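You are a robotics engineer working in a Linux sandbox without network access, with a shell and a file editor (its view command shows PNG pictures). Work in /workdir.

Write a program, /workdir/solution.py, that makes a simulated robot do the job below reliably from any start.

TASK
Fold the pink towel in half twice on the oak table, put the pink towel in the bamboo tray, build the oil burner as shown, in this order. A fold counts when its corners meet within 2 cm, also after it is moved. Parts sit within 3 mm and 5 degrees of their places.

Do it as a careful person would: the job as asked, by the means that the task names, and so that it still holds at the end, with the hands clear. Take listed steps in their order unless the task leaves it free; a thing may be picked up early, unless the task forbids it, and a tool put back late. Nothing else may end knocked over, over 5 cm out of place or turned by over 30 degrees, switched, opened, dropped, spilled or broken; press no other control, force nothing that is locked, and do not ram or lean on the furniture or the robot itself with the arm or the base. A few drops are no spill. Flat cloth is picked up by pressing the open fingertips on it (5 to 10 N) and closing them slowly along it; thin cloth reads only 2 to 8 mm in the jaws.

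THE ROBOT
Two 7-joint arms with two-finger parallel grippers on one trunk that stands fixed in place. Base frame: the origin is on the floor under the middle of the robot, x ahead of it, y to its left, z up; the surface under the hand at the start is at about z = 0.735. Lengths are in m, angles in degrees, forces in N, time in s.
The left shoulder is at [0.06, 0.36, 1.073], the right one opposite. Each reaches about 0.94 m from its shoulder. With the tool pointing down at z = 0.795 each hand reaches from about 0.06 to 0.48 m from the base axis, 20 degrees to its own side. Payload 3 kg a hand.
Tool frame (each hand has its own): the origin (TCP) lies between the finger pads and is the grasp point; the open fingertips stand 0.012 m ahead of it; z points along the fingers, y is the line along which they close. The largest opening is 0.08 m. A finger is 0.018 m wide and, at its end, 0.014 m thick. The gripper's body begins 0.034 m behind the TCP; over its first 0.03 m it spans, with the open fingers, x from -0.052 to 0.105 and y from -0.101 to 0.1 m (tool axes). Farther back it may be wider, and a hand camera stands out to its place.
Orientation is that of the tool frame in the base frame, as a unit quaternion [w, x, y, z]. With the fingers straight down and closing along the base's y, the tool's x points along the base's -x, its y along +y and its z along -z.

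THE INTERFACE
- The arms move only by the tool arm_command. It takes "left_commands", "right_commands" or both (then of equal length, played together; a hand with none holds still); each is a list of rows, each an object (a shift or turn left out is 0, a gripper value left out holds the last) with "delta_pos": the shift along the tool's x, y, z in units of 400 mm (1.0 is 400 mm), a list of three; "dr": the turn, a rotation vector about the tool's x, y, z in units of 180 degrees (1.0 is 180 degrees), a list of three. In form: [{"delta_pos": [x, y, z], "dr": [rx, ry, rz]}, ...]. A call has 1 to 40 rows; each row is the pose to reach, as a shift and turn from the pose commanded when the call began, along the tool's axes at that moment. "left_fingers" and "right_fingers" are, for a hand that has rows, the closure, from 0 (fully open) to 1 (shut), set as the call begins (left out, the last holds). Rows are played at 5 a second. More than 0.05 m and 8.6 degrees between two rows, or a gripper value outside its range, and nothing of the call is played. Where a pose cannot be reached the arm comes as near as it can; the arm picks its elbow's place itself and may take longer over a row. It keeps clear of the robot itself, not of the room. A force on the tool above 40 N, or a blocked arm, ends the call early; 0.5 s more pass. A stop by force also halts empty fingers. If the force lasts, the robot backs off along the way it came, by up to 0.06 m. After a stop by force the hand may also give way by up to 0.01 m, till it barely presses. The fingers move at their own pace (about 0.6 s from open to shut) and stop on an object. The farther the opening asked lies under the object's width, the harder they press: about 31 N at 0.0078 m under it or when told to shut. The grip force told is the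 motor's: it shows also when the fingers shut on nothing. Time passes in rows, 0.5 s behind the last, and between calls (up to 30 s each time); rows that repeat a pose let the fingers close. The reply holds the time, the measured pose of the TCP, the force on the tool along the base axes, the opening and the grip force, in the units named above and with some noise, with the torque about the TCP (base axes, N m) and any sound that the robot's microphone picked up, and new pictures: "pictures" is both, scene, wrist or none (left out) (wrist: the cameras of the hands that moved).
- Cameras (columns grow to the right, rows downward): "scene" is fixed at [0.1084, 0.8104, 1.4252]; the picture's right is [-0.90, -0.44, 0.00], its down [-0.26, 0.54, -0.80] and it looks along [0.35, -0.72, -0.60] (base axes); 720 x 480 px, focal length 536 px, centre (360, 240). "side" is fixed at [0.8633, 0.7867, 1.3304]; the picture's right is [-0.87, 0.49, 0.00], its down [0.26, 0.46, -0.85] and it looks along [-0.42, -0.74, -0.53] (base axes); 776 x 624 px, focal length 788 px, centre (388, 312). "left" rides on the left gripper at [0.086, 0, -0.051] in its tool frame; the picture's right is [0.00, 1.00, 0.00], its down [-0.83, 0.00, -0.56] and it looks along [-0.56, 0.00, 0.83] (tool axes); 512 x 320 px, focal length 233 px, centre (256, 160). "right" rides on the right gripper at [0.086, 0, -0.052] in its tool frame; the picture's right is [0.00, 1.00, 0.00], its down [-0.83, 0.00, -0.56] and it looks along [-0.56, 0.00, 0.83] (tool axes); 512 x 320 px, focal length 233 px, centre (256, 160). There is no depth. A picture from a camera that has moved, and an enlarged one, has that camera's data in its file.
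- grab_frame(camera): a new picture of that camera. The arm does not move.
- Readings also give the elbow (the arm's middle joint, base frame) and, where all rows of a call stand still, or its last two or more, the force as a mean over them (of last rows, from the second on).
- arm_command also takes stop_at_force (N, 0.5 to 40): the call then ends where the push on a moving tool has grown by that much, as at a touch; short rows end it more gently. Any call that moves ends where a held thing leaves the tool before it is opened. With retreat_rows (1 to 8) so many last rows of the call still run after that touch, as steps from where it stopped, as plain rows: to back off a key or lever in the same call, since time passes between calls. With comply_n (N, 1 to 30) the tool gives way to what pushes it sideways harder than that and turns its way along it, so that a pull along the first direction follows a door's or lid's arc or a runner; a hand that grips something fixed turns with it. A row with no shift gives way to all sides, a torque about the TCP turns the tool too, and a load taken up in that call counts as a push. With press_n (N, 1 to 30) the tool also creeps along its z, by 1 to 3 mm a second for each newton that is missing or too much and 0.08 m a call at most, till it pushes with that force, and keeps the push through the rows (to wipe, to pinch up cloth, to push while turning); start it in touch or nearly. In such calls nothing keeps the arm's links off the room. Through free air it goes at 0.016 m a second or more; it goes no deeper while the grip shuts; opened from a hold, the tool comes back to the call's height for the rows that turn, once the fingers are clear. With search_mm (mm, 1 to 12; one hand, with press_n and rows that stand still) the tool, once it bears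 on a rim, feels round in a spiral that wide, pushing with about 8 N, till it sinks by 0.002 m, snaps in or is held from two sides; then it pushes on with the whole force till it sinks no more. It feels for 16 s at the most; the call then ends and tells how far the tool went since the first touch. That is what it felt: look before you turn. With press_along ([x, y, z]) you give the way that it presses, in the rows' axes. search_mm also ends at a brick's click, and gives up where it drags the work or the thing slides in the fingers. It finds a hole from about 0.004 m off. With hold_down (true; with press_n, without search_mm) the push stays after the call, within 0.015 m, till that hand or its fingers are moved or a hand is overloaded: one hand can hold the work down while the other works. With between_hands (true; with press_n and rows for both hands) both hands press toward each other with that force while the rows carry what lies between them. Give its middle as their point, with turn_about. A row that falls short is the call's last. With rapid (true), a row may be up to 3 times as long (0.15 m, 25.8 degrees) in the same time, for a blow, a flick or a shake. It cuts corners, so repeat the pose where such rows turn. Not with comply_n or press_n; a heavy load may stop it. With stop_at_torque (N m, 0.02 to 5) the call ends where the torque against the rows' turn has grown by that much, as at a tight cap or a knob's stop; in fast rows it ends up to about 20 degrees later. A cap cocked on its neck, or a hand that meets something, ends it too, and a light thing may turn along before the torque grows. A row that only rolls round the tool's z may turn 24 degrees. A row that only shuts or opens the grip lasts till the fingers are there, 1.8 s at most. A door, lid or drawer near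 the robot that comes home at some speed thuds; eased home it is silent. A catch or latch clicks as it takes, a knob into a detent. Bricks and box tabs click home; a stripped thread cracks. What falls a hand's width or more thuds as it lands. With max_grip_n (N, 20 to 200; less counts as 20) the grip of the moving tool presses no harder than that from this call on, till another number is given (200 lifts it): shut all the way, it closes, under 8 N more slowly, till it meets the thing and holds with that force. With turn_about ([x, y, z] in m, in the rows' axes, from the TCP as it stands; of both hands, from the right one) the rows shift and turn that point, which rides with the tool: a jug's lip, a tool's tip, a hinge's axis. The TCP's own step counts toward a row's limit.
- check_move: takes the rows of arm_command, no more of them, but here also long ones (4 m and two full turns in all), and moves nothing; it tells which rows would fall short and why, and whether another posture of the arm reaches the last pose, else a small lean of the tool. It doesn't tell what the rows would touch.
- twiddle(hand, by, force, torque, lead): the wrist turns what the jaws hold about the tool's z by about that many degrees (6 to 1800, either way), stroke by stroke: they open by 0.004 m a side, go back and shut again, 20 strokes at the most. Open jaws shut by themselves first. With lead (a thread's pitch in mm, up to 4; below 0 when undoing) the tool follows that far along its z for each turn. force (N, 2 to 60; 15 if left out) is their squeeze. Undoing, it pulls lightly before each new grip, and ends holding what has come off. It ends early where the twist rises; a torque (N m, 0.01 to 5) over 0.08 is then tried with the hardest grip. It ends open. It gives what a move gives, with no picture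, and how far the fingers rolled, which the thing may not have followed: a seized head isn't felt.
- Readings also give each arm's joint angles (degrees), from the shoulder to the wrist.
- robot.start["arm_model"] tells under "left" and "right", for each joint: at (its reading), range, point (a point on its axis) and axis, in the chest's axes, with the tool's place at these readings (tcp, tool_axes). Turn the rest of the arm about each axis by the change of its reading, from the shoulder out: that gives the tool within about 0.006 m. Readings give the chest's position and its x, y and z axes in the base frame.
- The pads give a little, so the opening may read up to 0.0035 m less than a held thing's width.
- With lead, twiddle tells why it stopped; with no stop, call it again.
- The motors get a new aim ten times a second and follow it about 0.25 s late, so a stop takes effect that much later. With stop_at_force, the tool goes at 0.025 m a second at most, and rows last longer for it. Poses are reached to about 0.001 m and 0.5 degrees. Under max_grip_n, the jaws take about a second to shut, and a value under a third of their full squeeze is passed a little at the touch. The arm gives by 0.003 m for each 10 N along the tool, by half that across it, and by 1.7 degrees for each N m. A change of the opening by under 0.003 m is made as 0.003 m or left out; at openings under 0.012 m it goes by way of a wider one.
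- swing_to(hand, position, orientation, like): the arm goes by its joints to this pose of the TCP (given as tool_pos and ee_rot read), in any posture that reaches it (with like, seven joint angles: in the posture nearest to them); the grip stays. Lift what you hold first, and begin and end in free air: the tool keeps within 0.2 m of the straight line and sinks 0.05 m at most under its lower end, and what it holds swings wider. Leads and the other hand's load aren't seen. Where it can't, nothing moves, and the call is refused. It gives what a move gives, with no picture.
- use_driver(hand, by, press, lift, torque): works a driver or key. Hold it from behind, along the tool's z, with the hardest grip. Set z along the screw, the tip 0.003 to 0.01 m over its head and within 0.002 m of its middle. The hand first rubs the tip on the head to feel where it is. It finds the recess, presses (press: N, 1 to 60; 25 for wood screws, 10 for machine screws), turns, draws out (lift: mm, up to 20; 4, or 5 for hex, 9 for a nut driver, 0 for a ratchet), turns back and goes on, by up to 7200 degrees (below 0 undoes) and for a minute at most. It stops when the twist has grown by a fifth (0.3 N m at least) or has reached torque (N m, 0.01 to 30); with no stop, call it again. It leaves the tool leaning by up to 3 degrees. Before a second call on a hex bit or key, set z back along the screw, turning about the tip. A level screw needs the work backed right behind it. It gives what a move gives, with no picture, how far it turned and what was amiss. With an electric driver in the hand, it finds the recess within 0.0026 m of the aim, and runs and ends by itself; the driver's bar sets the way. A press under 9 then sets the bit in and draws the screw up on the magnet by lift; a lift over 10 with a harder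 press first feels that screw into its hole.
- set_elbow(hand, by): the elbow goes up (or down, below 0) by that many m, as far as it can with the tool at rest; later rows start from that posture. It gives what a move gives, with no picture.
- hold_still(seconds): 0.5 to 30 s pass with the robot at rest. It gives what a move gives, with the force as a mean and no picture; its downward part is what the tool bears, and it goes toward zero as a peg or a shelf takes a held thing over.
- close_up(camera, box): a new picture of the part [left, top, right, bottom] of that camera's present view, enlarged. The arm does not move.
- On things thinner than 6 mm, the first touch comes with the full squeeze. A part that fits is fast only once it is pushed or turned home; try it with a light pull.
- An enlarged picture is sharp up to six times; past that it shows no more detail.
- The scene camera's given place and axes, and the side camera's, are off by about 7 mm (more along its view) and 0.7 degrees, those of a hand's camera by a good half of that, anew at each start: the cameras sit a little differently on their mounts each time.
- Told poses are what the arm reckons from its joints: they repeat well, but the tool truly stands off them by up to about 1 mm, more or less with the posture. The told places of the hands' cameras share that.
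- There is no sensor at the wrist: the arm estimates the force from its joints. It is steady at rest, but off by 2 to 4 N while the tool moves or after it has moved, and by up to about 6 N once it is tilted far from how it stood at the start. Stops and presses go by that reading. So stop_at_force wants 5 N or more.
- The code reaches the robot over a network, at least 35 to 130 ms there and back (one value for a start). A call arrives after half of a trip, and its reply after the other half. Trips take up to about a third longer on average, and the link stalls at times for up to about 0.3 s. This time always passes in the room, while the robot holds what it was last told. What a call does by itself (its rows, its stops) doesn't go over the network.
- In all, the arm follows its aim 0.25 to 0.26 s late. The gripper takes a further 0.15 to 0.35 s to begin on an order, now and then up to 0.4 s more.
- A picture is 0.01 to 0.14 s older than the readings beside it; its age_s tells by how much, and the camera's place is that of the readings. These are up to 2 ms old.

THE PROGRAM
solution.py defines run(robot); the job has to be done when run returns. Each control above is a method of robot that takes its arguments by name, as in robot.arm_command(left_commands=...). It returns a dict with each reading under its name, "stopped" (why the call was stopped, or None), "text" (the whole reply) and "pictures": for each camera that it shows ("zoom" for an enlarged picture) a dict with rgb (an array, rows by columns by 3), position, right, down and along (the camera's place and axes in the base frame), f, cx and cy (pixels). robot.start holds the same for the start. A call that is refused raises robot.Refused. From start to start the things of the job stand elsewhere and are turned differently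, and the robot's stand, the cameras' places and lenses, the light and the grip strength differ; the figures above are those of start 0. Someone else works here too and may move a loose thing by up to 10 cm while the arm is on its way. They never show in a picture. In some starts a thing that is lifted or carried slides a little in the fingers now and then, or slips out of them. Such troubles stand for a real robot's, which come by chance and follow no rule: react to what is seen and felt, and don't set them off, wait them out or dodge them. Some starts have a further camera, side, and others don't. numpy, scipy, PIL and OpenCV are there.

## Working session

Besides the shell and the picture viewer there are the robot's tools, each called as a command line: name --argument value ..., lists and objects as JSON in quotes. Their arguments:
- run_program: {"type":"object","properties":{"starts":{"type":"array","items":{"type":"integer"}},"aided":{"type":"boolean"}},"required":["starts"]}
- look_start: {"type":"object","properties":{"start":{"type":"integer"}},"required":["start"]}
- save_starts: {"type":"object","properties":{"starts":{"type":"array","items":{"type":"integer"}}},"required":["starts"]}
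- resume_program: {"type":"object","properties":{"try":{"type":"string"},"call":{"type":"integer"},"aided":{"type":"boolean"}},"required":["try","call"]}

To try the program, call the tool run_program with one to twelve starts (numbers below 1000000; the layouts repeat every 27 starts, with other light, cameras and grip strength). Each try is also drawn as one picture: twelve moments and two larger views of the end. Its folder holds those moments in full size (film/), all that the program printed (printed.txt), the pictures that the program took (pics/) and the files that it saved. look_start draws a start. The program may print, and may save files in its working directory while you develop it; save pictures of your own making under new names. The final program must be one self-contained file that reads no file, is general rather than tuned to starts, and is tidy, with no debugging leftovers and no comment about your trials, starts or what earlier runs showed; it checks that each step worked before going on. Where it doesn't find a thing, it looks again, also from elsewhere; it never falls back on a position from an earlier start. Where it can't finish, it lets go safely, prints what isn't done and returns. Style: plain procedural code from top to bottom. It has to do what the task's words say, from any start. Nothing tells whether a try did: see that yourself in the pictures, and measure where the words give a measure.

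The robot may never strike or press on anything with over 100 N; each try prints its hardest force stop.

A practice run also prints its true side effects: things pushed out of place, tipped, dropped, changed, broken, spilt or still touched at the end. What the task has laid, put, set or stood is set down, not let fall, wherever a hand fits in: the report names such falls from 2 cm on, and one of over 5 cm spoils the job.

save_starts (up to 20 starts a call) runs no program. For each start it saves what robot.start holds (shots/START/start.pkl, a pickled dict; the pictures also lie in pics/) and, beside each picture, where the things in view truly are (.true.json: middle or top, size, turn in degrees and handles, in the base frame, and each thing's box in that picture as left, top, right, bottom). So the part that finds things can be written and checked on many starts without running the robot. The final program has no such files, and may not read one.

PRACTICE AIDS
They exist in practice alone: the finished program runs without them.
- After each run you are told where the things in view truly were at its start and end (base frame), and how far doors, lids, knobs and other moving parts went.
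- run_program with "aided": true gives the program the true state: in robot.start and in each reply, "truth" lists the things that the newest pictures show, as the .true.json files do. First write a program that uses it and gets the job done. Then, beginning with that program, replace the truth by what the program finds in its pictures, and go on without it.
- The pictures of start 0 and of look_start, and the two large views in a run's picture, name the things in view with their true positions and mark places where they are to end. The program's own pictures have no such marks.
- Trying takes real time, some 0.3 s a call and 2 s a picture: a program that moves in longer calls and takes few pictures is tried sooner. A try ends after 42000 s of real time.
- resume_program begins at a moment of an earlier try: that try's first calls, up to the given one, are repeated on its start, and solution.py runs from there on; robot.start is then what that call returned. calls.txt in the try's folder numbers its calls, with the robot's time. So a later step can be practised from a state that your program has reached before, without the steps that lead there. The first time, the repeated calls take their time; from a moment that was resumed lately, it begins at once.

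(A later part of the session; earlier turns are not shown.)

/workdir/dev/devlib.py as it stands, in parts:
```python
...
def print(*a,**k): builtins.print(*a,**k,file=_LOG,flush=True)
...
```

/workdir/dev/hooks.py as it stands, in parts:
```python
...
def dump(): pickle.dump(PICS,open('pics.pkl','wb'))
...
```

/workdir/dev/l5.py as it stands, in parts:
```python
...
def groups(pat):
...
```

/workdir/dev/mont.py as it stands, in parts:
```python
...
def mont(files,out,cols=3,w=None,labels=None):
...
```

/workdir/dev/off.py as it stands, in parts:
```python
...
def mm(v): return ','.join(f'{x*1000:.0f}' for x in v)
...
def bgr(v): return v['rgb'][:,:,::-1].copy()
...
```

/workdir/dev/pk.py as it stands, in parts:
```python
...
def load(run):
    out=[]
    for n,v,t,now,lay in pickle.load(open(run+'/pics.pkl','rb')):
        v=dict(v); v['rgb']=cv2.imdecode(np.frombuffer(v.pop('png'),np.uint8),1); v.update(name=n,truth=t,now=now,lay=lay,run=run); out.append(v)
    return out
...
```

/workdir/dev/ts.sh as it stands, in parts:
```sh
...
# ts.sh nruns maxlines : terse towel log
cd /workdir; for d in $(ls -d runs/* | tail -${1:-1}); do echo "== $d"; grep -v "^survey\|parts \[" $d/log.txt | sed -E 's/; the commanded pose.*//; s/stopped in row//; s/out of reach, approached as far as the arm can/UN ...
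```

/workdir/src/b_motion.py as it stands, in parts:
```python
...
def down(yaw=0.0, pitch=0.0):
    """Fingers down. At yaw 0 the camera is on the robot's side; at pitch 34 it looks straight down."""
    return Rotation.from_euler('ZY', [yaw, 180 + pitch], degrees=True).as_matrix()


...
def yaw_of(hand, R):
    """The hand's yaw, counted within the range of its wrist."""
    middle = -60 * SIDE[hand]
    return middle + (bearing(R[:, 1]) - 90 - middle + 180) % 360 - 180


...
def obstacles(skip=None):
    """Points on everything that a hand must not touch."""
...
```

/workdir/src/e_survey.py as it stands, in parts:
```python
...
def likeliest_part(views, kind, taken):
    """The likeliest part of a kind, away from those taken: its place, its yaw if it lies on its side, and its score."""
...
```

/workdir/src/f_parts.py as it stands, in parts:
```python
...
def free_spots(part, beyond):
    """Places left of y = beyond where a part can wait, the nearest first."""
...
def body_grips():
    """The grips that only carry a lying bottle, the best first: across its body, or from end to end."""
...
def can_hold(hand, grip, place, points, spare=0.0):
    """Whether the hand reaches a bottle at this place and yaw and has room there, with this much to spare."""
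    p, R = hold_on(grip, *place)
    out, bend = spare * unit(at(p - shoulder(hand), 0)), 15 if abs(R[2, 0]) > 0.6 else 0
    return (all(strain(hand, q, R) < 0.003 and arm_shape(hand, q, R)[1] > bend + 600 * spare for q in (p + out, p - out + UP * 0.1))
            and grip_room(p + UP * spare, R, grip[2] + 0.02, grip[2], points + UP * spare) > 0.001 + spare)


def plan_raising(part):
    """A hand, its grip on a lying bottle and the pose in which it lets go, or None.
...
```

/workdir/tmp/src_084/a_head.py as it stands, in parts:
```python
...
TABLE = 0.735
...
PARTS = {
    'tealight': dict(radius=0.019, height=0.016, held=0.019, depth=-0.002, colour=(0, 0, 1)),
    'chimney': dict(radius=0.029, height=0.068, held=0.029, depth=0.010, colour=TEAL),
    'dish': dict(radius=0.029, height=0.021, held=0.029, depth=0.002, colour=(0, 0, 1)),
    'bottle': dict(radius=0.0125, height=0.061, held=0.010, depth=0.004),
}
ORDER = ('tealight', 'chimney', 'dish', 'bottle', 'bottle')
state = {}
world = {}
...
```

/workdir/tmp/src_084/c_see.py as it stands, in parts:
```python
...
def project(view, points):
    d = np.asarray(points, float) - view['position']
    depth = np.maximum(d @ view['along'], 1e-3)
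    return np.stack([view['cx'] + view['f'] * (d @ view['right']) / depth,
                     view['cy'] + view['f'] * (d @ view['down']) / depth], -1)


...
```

```bash
cd /workdir; for s in 206 0 5 2 4; do echo "=== $s"; cat runs/085_start$s/log.txt | sed -E 's/<[^>]*> //g' | cut -c1-260 | tail -n 32; done; for s in 205 208 8 12 22 23; do echo "=== $s"; cat runs/085_start$s/log.txt | sed -E 's/<[^>]*> //g' | grep -E "TOPPLE|LYING|raise|TROUBLE|MISS|Trace|stop|left the" | cut -c1-160 | head -70; done
```

```text
=== 206
survey [0.7  0.96 0.9 ] layout 17 table -1,0 bamboo -1,3 leaflet 3,7
@18 parts [0.92 0.99 0.81 0.8  0.86 0.72 0.61]
TOPPLE 398,41,735 30
@34 parts [0.92 0.98 0.81 0.82 0.86 0.69 0.6 ]
@34 tealight l yaws -90,-70 pitch 10 dz -0.1 @53 parts [0.93 0.99 0.82 0.77 0.86 0.69 0.6 ]
TROUBLE a bottle has fallen over and could not be stood up
END t 139.8 calls 54
=== 0
survey [0.82 0.98 0.93] layout 0 table 1,4 bamboo 1,1 leaflet 0,1
@18 parts [0.98 0.98 0.64 0.82 0.92 0.65 0.62]
TOPPLE 440,480,735 315
@33 parts [0.98 0.95 0.6  0.78 0.91 0.62 0.54]
@33 tealight l yaws -40,-20 pitch -0 dz -0.2 @52 parts [0.98 0.98 0.61 0.8  0.93 0.59 0.51]
TROUBLE a bottle has fallen over and could not be stood up
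END t 151.0 calls 54
=== 5
survey [0.88 0.97 0.81] layout 5 table 1,2 bamboo 1,3 leaflet 0,-3
@18 parts [0.98 0.97 0.6  0.75 0.8  0.74 0.66]
TOPPLE 588,144,739 150
@33 parts [0.98 0.97 0.65 0.78 0.81 0.73 0.27]
@41 parts [0.97 0.98 0.6  0.77 0.83 0.73 0.29]
TROUBLE not all parts of the oil burner were found
END t 122.4 calls 42
=== 2
survey [0.72 0.96 0.88] layout 2 table 1,-2 bamboo 3,-1 leaflet 2,-0
@18 parts [0.98 0.98 0.54 0.84 0.85 0.81 0.61]
TOPPLE 459,30,735 90
@33 parts [0.98 0.98 0.53 0.83 0.87 0.81 0.48]
@33 tealight l yaws -110,-70 pitch -10 dz 0.1 @52 parts [0.97 0.98 0.53 0.86 0.9  0.81 0.4 ]
@56 LYING 441,67,735 126 d -0,-0,-7 q 0.75 body -> 446,20,751 90 true 440,67,748 [18, -16, -28, 130, -8, 64, -66]
@59 raise gap 23.7 z 750
dz -0.5 @76 parts [0.98 0.98 0.53 0.85 0.91 0.78 0.61]
@80 LYING 446,29,735 92 d -8,2,1 q 0.73 cap -> 470,182,795 120 true 446,29,747 [22, -17, -32, 130, -10, 65, -64]
@83 raise gap 18.1 z 754
dz 0.7 @101 parts [0.97 0.98 0.52 0.87 0.91 0.8  0.71]
@101 bottle l yaws -40,-40 pitch -0 dz 0.5 @112 tealight l yaws -90,-60 pitch -0 dz -0.8 @131 parts [0.97 0.98 0.52 0.83 0.94 0.78 0.72]
[base 0.90 0.5]@133 tealight l yaws -70,-20 pitch -0 [base 0.72 0.6]dz 0.4 [base 0.88 1.5]  tealight seat off 1.0 q 0.95 true: tilt 0 foot 0.747 r 1
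@148 chimney l yaws -40,-40 pitch -10 [base 0.71 1.0]dz 2.3 [base 0.73 1.1]  chimney seat off 1.0 q 0.68 true: tilt 0 foot 0.747 r 1
@163 dish l yaws -130,-10 pitch 30 [base 0.62 1.8]dz 0.8 [base 0.72 1.0]  dish seat off 0.7 q 0.82 true: tilt 0 foot 0.808 r 1
TOPPLE 432,406,735 300
@189 parts [0.95 0.58 0.74 0.49]
@189 bottle l yaws -40,-40 pitch -0 dz -0.1 @208 parts [0.95 0.6  0.58 0.5 ]
TROUBLE a bottle has fallen over and could not be stood up
END t 471.6 calls 210
=== 4
survey [0.77 0.91 0.81] layout 4 table 1,-2 bamboo -1,-1 leaflet 6,-3
@18 parts [0.95 0.98 0.81 0.84 0.94 0.8  0.77]
TOPPLE 478,391,735 30
@33 parts [0.95 0.98 0.79 0.85 0.94 0.75 0.71]
@35 LYING 511,408,735 24 d -1,-1,0 q 0.73 cap -> 550,114,791 -120 true 511,409,748 [-10, 42, -2, 100, 11, 88, 7]
@38 raise gap 18.1 z 754
dz 1.1 @52 parts [0.95 0.98 0.81 0.84 0.94 0.78 0.66]
@52 bottle l yaws -40,-40 pitch -0 dz -0.4 @63 bottle l yaws -40,-40 pitch -0 dz -0.2 @82 parts [0.96 0.98 0.8  0.85 0.94 0.61 0.6 ]
[base 0.90 1.6]@84 tealight l yaws -100,-10 pitch -0 [base 0.77 0.8]dz 0.8 [base 0.92 1.5]  tealight seat off 0.7 q 0.93 true: tilt 0 foot 0.747 r 0
@98 chimney l yaws -40,-40 pitch -0   [@106 stopped in row 8 (left hand): the held thing left the tool]
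@116 parts [0.96 0.98 0.28 0.87 0.63 0.63]
@124 parts [0.95 0.98 0.35 0.87 0.65 0.64]
[base 0.88 1.8]@126 chimney l yaws -40,-40 pitch -0   pre chimney q 0.11 err 180.8 90
@136 parts [0.96 0.98 0.26 0.88 0.64 0.63]
@144 parts [0.95 0.98 0.35 0.88 0.65 0.64]
[base 0.89 1.7]@146 chimney l yaws -40,-40 pitch -0   pre chimney q 0.12 err 180.3 90
@156 parts [0.96 0.98 0.27 0.87 0.64 0.62]
@164 parts [0.95 0.98 0.34 0.87 0.64 0.63]
[base 0.88 1.9]@166 chimney l yaws -40,-40 pitch -0   pre chimney q 0.12 err 180.4 90
@176 parts [0.96 0.98 0.27 0.88 0.63 0.62]
@184 parts [0.95 0.98 0.33 0.88 0.63 0.63]
[base 0.88 1.7]@186 chimney l yaws -40,-40 pitch -0   pre chimney q 0.11 err 180.0 90
@196 parts [0.96 0.98 0.28 0.88 0.64 0.62]
@204 parts [0.95 0.98 0.34 0.88 0.64 0.63]
[base 0.89 2.1]@206 chimney l yaws -40,-40 pitch -0   pre chimney q 0.12 err 180.0 90
@216 parts [0.96 0.98 0.27 0.87 0.66 0.64]
@224 parts [0.95 0.98 0.36 0.87 0.66 0.65]
[base 0.88 1.8]TROUBLE the chimney does not sit in its place
END t 512.4 calls 227
=== 205
TOPPLE 442,391,735 30
@35 LYING 478,403,735 22 d 1,-1,-0 q 0.66 body -> 604,182,751 -90 true 480,404,748 [-2, 13, -3, 153, 2, 14, 16]
@38 raise gap 23.8 z 751
@54 LYING 604,174,735 270 d 2,-3,-0 q 0.65 cap -> 648,160,791 -120 true 605,173,747 [29, 45, 5, 96, -45, 78, -32]
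@57 raise gap 18.2 z 754
TOPPLE 640,433,739 300
@187 LYING 665,405,739 309 d 1,0,1 q 0.62 body -> 624,182,754 -90 true 666,404,752 [-8, 33, 3, 115, -3, 33, -55]
@190 raise gap 24.0 z 757
@206 LYING 627,176,735 269 d 1,-4,0 q 0.65 cap -> 528,180,791 -120 true 627,176,748 [24, 48, 10, 91, -49, 80, -33]
@209 raise gap 18.0 z 754
=== 208
TOPPLE 471,340,739 315
@36 LYING 494,323,739 323 d -4,1,3 q 0.55 body -> 416,58,751 -30 true 495,321,752 [4, -15, -16, 130, -4, 64, -69]
@39 raise gap 61.2 z 754
@58 LYING 415,57,735 60 d -3,2,1 q 0.70 cap -> 440,44,791 -120 true 415,58,747 [16, 25, 7, 133, 64, 53, 28]
@61 raise gap 18.1 z 754
=== 8
TOPPLE 678,258,735 285
@46 LYING 691,221,735 286 d 2,-0,3 q 0.61 body -> 380,9,751 -120 true 690,220,748 [11, 38, 1, 106, -1, 36, -65]
@49 raise gap 23.8 z 751
@65 LYING 375,2,735 240 d 2,-1,0 q 0.67 cap -> 620,108,791 -120 true 375,2,747 [42, 36, 24, 116, -54, 78, -19]
@68 raise gap 18.0 z 755
TOPPLE 396,443,735 105
@183 LYING 389,478,735 104 d 2,-2,0 q 0.65 body -> 380,9,754 -120 true 388,479,748 [-119, -23, 114, 163, -18, 12, 116]
@186 raise gap 24.0 z 753
@204 LYING 376,3,735 240 d 0,-3,0 q 0.71 cap -> 420,148,791 -120 true 376,2,747 [54, 33, 11, 117, -48, 73, -23]
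@207 raise gap 18.0 z 755
=== 12
TOPPLE 422,228,735 345
@35 LYING 472,215,735 344 d 12,-2,-2 q 0.51 body -> 502,67,751 -120 true 462,218,752 [10, 14, 8, 152, -8, 14, 11]
@38 raise gap 23.8 z 757
@54 LYING 505,69,735 239 d 1,2,-1 q 0.63 cap -> 502,66,791 -120 true 504,69,748 [33, 37, 18, 114, -62, 72, -27]
@57 raise gap 17.9 z 754
@74 chimney l yaws -40,-40 pitch -0 dz 0.2 @85 bottle l yaws -40,-40 pitch -0   [@92 stopped in row 6 (left hand): the held thing left the tool]
TOPPLE 697,356,735 240
@189 LYING 673,315,739 251 d 2,3,4 q 0.43 body -> 482,107,754 -120 true 672,314,754 [-17, 36, 21, 112, -21, 36, -95]
@192 raise gap 23.8 z 758
@209 LYING 487,93,735 241 d 4,1,1 q 0.55 cap -> 482,106,791 -120 true 483,94,748 [28, 33, 22, 121, -64, 71, -25]
@212 raise gap 18.1 z 754
=== 22
TOPPLE 590,364,735 195
@36 LYING 553,354,735 194 d -2,1,-1 q 0.72 cap -> 546,345,791 90 true 553,354,748 [5, -15, -16, 130, -5, 65, -68]
@39 raise gap 18.2 z 755
  [@40 stopped in row 4 (right hand): the held thing left the tool]
  @43 MISS 65.9 -2,-2,-1
  @44 MISS 162.4 -156,617,-131
  @46 MISS 19.2 18,-73,18
@57 LYING 547,354,735 193 d -1,1,-0 q 0.64 body -> 530,19,751 60 true 546,354,748 [12, 22, -10, 137, 10, 22, 7]
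@60 raise gap 23.9 z 751
@76 LYING 527,12,735 239 d 0,-1,-1 q 0.73 cap -> 550,-62,791 -120 true 526,12,747 [48, 42, 4, 102, -52, 71, -34]
@79 raise gap 18.2 z 755
TOPPLE 628,271,739 15
dz -1.1   @214 MISS 1.2 -1,2,-4
=== 23
TOPPLE 503,10,735 210
@35 LYING 469,-15,735 218 d -4,-2,1 q 0.64 cap -> 470,0,791 -120 true 469,-15,748 [43, 34, 15, 118, -72, 64, -32]
@38 raise gap 17.9 z 755
TOPPLE 447,335,739 15
@142 LYING 520,261,739 22 d -1,-3,1 q 0.54 body -> 446,122,751 -90 true 520,261,752 [23, 18, -10, 143, 9, 20, 26]
@145 raise gap 23.8 z 755
@169 LYING 460,114,735 270 d -2,-3,1 q 0.62 cap -> 470,120,791 -120 true 461,114,748 [45, 36, 1, 112, -34, 75, -23]
@172 raise gap 17.9 z 754
@191 bottle l yaws -30,-70 pitch 10 [base 0.35 0.6]dz 5.3   [@202 the left tool went since the first touch: [0.0003, 0.0021, -0.006] stopped in row 3 (left hand
```

```bash
cd /workdir && cat > dev/l7.py <<'EOF'
__name__='x'; exec(open('/workdir/dev/l5.py').read()); import time
def cases():
  for pat,k in (('085_start206',1),('085_start0',1),('085_start2',1),('085_start2',-2),('085_start22',1),('084_start5',-1),('084_start0',4),('085_start8',-3)):
    G=[(n,W,T,dict(world)) for n,W,T in groups(pat)]; name,W,T,w=G[k]; world.clear(); world.update(w); state['now']=W[0]['now']
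    if not any(p['lies'] is not None for p in world['parts']):
        world['parts']=[p for p in world['parts'] if p['built']]
        for kind in sorted(ORDER[len(world['parts']):],key=lambda k:-PARTS[k]['radius']):
            f,l,q=likeliest_part(W,kind,world['parts']); world['parts'].append(dict(kind=kind,foot=f,lies=l,built=False))
    yield name,dict(world)
pickle.dump(list(cases()),open('/workdir/tmp/cases.pkl','wb'))
EOF
python3 dev/l7.py; cat > dev/l8.py <<'EOF'
exec(open('/workdir/dev/off.py').read()); exec(open('/workdir/src/f_parts.py').read())
import pickle,time
for name,w in pickle.load(open('/workdir/tmp/cases.pkl','rb')):
    world.clear(); world.update(w); part=[p for p in world['parts'] if p['lies'] is not None][0]; points=obstacles(part)
    lying=((0.026, 0, 0.0195), down(0, 50), 0.02); S=free_spots(part,-1)
    t=time.time(); pl=plan_raising(part); print(name,mm(part['foot']),round(part['lies']),'plan',pl and (pl[0],pl[1][0],pl[1][2],mm(pl[2][0]),round(yaw_of('left',pl[2][1]))),round(time.time()-t,1),'spots',len(S))
    if len(sys.argv)>1:
      for sp in (0.02,.008,0): print('   ',sp,{y:sum(can_hold('left',lying,(s,-y),points,sp) for s in S if s[2]==TABLE and s[1]<world['middle']+.45) for y in (0,30,60,90,120,150)}, sum(can_hold('left',g,(part['foot'],part['lies']),points) for g in body_grips()))
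EOF
python3 dev/l8.py v | sed 's/np.int64//g'
python3 - <<'EOF'
exec(open('/workdir/dev/off.py').read())
V=[v for v in load('/workdir/runs/085_start4') if v['name']=='parts'][-8:]
ims=[]
for v in V:
    u,w=project(v,np.array([.569,.199,.768])).astype(int); im=cv2.copyMakeBorder(bgr(v),60,60,60,60,0)
    if 0<u<512 and 0<w<320: ims.append(cv2.resize(im[w+25:w+95,u+25:u+95],(300,300),interpolation=cv2.INTER_CUBIC))
V=[v for v in load('/workdir/runs/085_start4') if v['name'] in('pre chimney','at chimney')]
ims+=[cv2.resize(bgr(v)[:,96:416],(300,300)) for v in V[:3]]
mont(ims,'/workdir/tmp/a.png',4,300)
EOF
```

```text
206@34 431,59,735 25 plan ('left', (-0.008, 0, 0.016), 0.024, '424,58,751', -90) 0.3 spots 290
    0.02 {0: (16), 30: (14), 60: (21), 90: (52), 120: (109), 150: (21)} 43
    0.008 {0: (26), 30: (21), 60: (26), 90: (61), 120: (123), 150: (54)} 43
    0 {0: (31), 30: (24), 60: (28), 90: (65), 120: (140), 150: (72)} 43
0@33 463,453,735 308 plan ('left', (-0.008, 0, 0.016), 0.024, '502,101,751', -60) 0.4 spots 267
    0.02 {0: (1), 30: (1), 60: (17), 90: (23), 120: (45), 150: (8)} 32
    0.008 {0: (7), 30: (10), 60: (29), 90: (43), 120: (54), 150: (19)} 32
    0 {0: (9), 30: (13), 60: (31), 90: (48), 120: (71), 150: (26)} 32
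2@33 437,64,735 127 plan ('left', (-0.008, 0, 0.016), 0.024, '426,36,751', -90) 0.2 spots 223
    0.02 {0: (8), 30: (9), 60: (9), 90: (37), 120: (78), 150: (19)} 43
    0.008 {0: (14), 30: (11), 60: (12), 90: (43), 120: (91), 150: (45)} 43
    0 {0: (18), 30: (14), 60: (15), 90: (51), 120: (96), 150: (61)} 43
2@189 565,497,735 312 plan ('left', (-0.008, 0, 0.016), 0.024, '486,116,751', -90) 0.4 spots 302
    0.02 {0: (14), 30: (17), 60: (38), 90: (71), 120: (118), 150: (19)} 32
    0.008 {0: (21), 30: (19), 60: (42), 90: (77), 120: (128), 150: (45)} 32
    0 {0: (25), 30: (30), 60: (49), 90: (85), 120: (131), 150: (61)} 32
22@33 556,353,735 195 plan ('left', (-0.008, 0, 0.016), 0.024, '710,39,751', -120) 0.1 spots 179
    0.02 {0: (0), 30: (0), 60: (0), 90: (8), 120: (47), 150: (16)} 44
    0.008 {0: (0), 30: (0), 60: (1), 90: (11), 120: (58), 150: (37)} 44
    0 {0: (0), 30: (0), 60: (1), 90: (13), 120: (62), 150: (53)} 44
5@161 494,319,735 335 plan None 0.4 spots 297
    0.02 {0: (4), 30: (3), 60: (15), 90: (37), 120: (70), 150: (21)} 0
    0.008 {0: (8), 30: (9), 60: (21), 90: (41), 120: (75), 150: (46)} 0
    0 {0: (10), 30: (10), 60: (23), 90: (44), 120: (78), 150: (65)} 0Traceback (most recent call last):
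  File "/workdir/dev/l8.py", line 4, in <module>
    world.clear(); world.update(w); part=[p for p in world['parts'] if p['lies'] is not None][0]; points=obstacles(part)
                                         ~~~~~~~~~~~~~~~~~~~~~~~~~~~~~~~~~~~~~~~~~~~~~~~~~~~~^^^
IndexError: list index out of range
```

View /workdir/tmp/a.png

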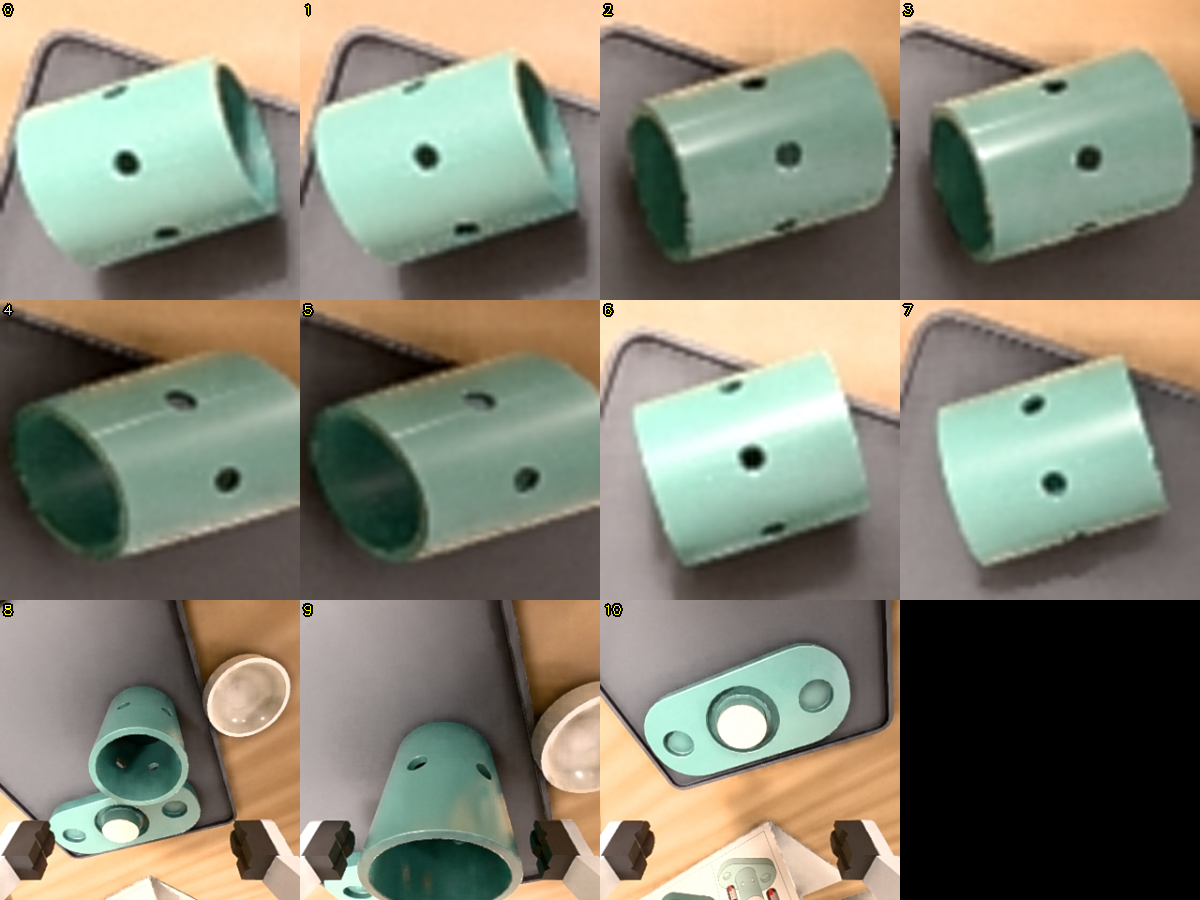

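```bash
cd /workdir && sed -n 1,66p src/d_fit.py; grep -n "^def " src/g_towel.py | tr '\n' ';'; sed -n '/^def gather/,/^def /p' src/g_towel.py
```

```text
# ---------------------------------------------------------------- fitting shapes to edges

def channel(view, weights):
    """A mix of the colours, smoothed a little."""
    return cv2.GaussianBlur(view['rgb'].astype(np.float32) @ np.array(weights, np.float32), (0, 0), 0.6)


def circle(centre, radius, count=40):
    """Points of a level circle and its direction at each; a radius under 0 makes it a hole."""
    out = ring((0, 0, 0), 1, count)
    return centre + abs(radius) * out, np.sign(radius) * np.cross(UP, out)


def line(a, b, count=12):
    return np.linspace(a, b, count), np.tile(unit(np.subtract(b, a)), (count, 1))


def joined(*curves):
    return tuple(np.concatenate(part) for part in zip(*curves))


def rounded(centre, yaw, length, width, radius):
    """The outline of a level rectangle with round corners."""
    corners, curves = rectangle(centre, yaw, length - 2 * radius, width - 2 * radius), []
    for k in range(4):
        out = np.array([heading(yaw + 90 * k + angle) for angle in np.linspace(0, 90, 2 + int(radius / 0.004))])
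        a, b = corners[k], corners[(k + 1) % 4]
        curves += [(a + radius * out, np.cross(UP, out)),
                   line(a + radius * out[-1], b + radius * out[-1], int(apart(a, b) / 0.007))]
    return joined(*curves)


def cylinder(foot, radius, low, high, eye):
    """What is seen of an upright cylinder: the near arc of its foot, its two sides and its top."""
    toward = bearing(eye - foot)
    half = np.degrees(np.arccos(min(radius / max(apart(eye, foot), 1e-6), 0.99)))
    near = np.array([heading(toward + angle) for angle in np.linspace(-half, half, 14)])
    arc, count = foot + UP * low + radius * near, 2 + int((high - low) / 0.004)
    return [(arc, np.cross(UP, near)), *(line(p, p + UP * (high - low), count) for p in arc[[0, -1]]),
            circle(foot + UP * high, radius)]


def tones(view):
    """The picture on a log scale, with NaN where the fingers or parts in the way hide it."""
    image = np.log(cv2.GaussianBlur(view['rgb'].astype(np.float32), (0, 0), 0.6) + 25)
    if 'gap' in view:
        hidden = finger_mask(view).astype(np.uint8)
        for kind, foot in view.get('in the way', []):
            ends = [ring(foot + UP * z, PARTS[kind]['radius'] + 0.003) for z in (0.006, PARTS[kind]['height'])]
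            fill_hull(hidden, view, np.concatenate(ends))
        image[hidden > 0] = np.nan
    return image


def edge_score(view, image, edges, span, shifts=ORIGIN):
    """How well the picture's edges follow the curves (0 to 1), for each shift of them."""
    points, along = edges
    tangent = project(view, points + 1e-4 * along) - project(view, points)
    tangent *= span / np.linalg.norm(tangent, axis=1, keepdims=True)
    pixels = project(view, points + shifts)
    across, beside = (np.linalg.norm(sample(image, pixels - d) - sample(image, pixels + d), axis=-1)
                      for d in (tangent[:, ::-1] * (1, -1), tangent))
    fit = (across - beside) / np.sqrt(across ** 2 + beside ** 2 + 0.15 ** 2)
    return np.nansum(fit, -1) / np.sqrt(len(points) * np.maximum(np.isfinite(fit).sum(-1), 1))


3:def choose_place():;16:def fold_place(depth=0.0, aside=0.0, z=TABLE):;22:def see_towel(near, distance, name, z=TABLE + 0.003):;36:def across(direction, near_yaw):;41:def gripping(hands):;45:def marks_near(edge, p, reach=0.03):;49:def outer_corner(edge, guess, *ways):;55:def outline_shift(hand, marks):;68:def press_on(hand, p, R, opening, force, marks=None):;85:def shut_on_cloth(hand, force):;92:def pinch_edge(hand, p, out, R, marks, opening, lean, rolls):;106:def bite(hand, p, R, opening, marks):;115:def gather(hand, p, R):;128:def release(hands, opening=0.05):;134:def has_room(hand, p, R, points, opening=0.05):;140:def plan_corner(hand, corner, flat, turn, points):;153:def plan_hem(edge, spread):;174:def take_corner(hand, edge, plan):;191:def take_one(edge, indices, hands):;206:def take_anywhere(edge, turn):;225:def take_next(hand):;237:def both_hands(depth, half, z, aside=0.0):;242:def hang_towel(widest):;256:def lowest_point(hand):;266:def trail_towel(hand):;283:def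 put_down(hand):;289:def put_back():;303:def lay_down(half, aside, way):;309:def lay_half(half, aside, lower):;315:def farthest():;320:def lay_diagonal(half):;327:def take_upper_tip(hand):;353:def find_hem(hand, free):;375:def free_corners():;385:def fold_over(half, aside, left, right):;406:def measures(edge, length, width):;413:def take_towel(turn, method):;435:def fold_once(method):;459:def fold_end(edge):;496:def fold_again(below):;510:def draw_into_tray(hand, inward):;521:def put_in_tray(limit):;546:def fold_towel():;def gather(hand, p, R):
    """Pinch up a pleat of cloth between fingers that both stand on it, more firmly if they catch too little."""
    for opening, force in ((0.04, 5), (0.045, 7), (0.05, 9)):
        if not press_on(hand, at(p, 0.75), R, opening, force):
            break
        for share in (0.75, 0.5):
            stay([hand], 1, {hand: opening * share}, press_n=force)
        if shut_on_cloth(hand, force) and gap(hand) > 0.0025:
            return True
        release([hand])
    return False


def release(hands, opening=0.05):
```

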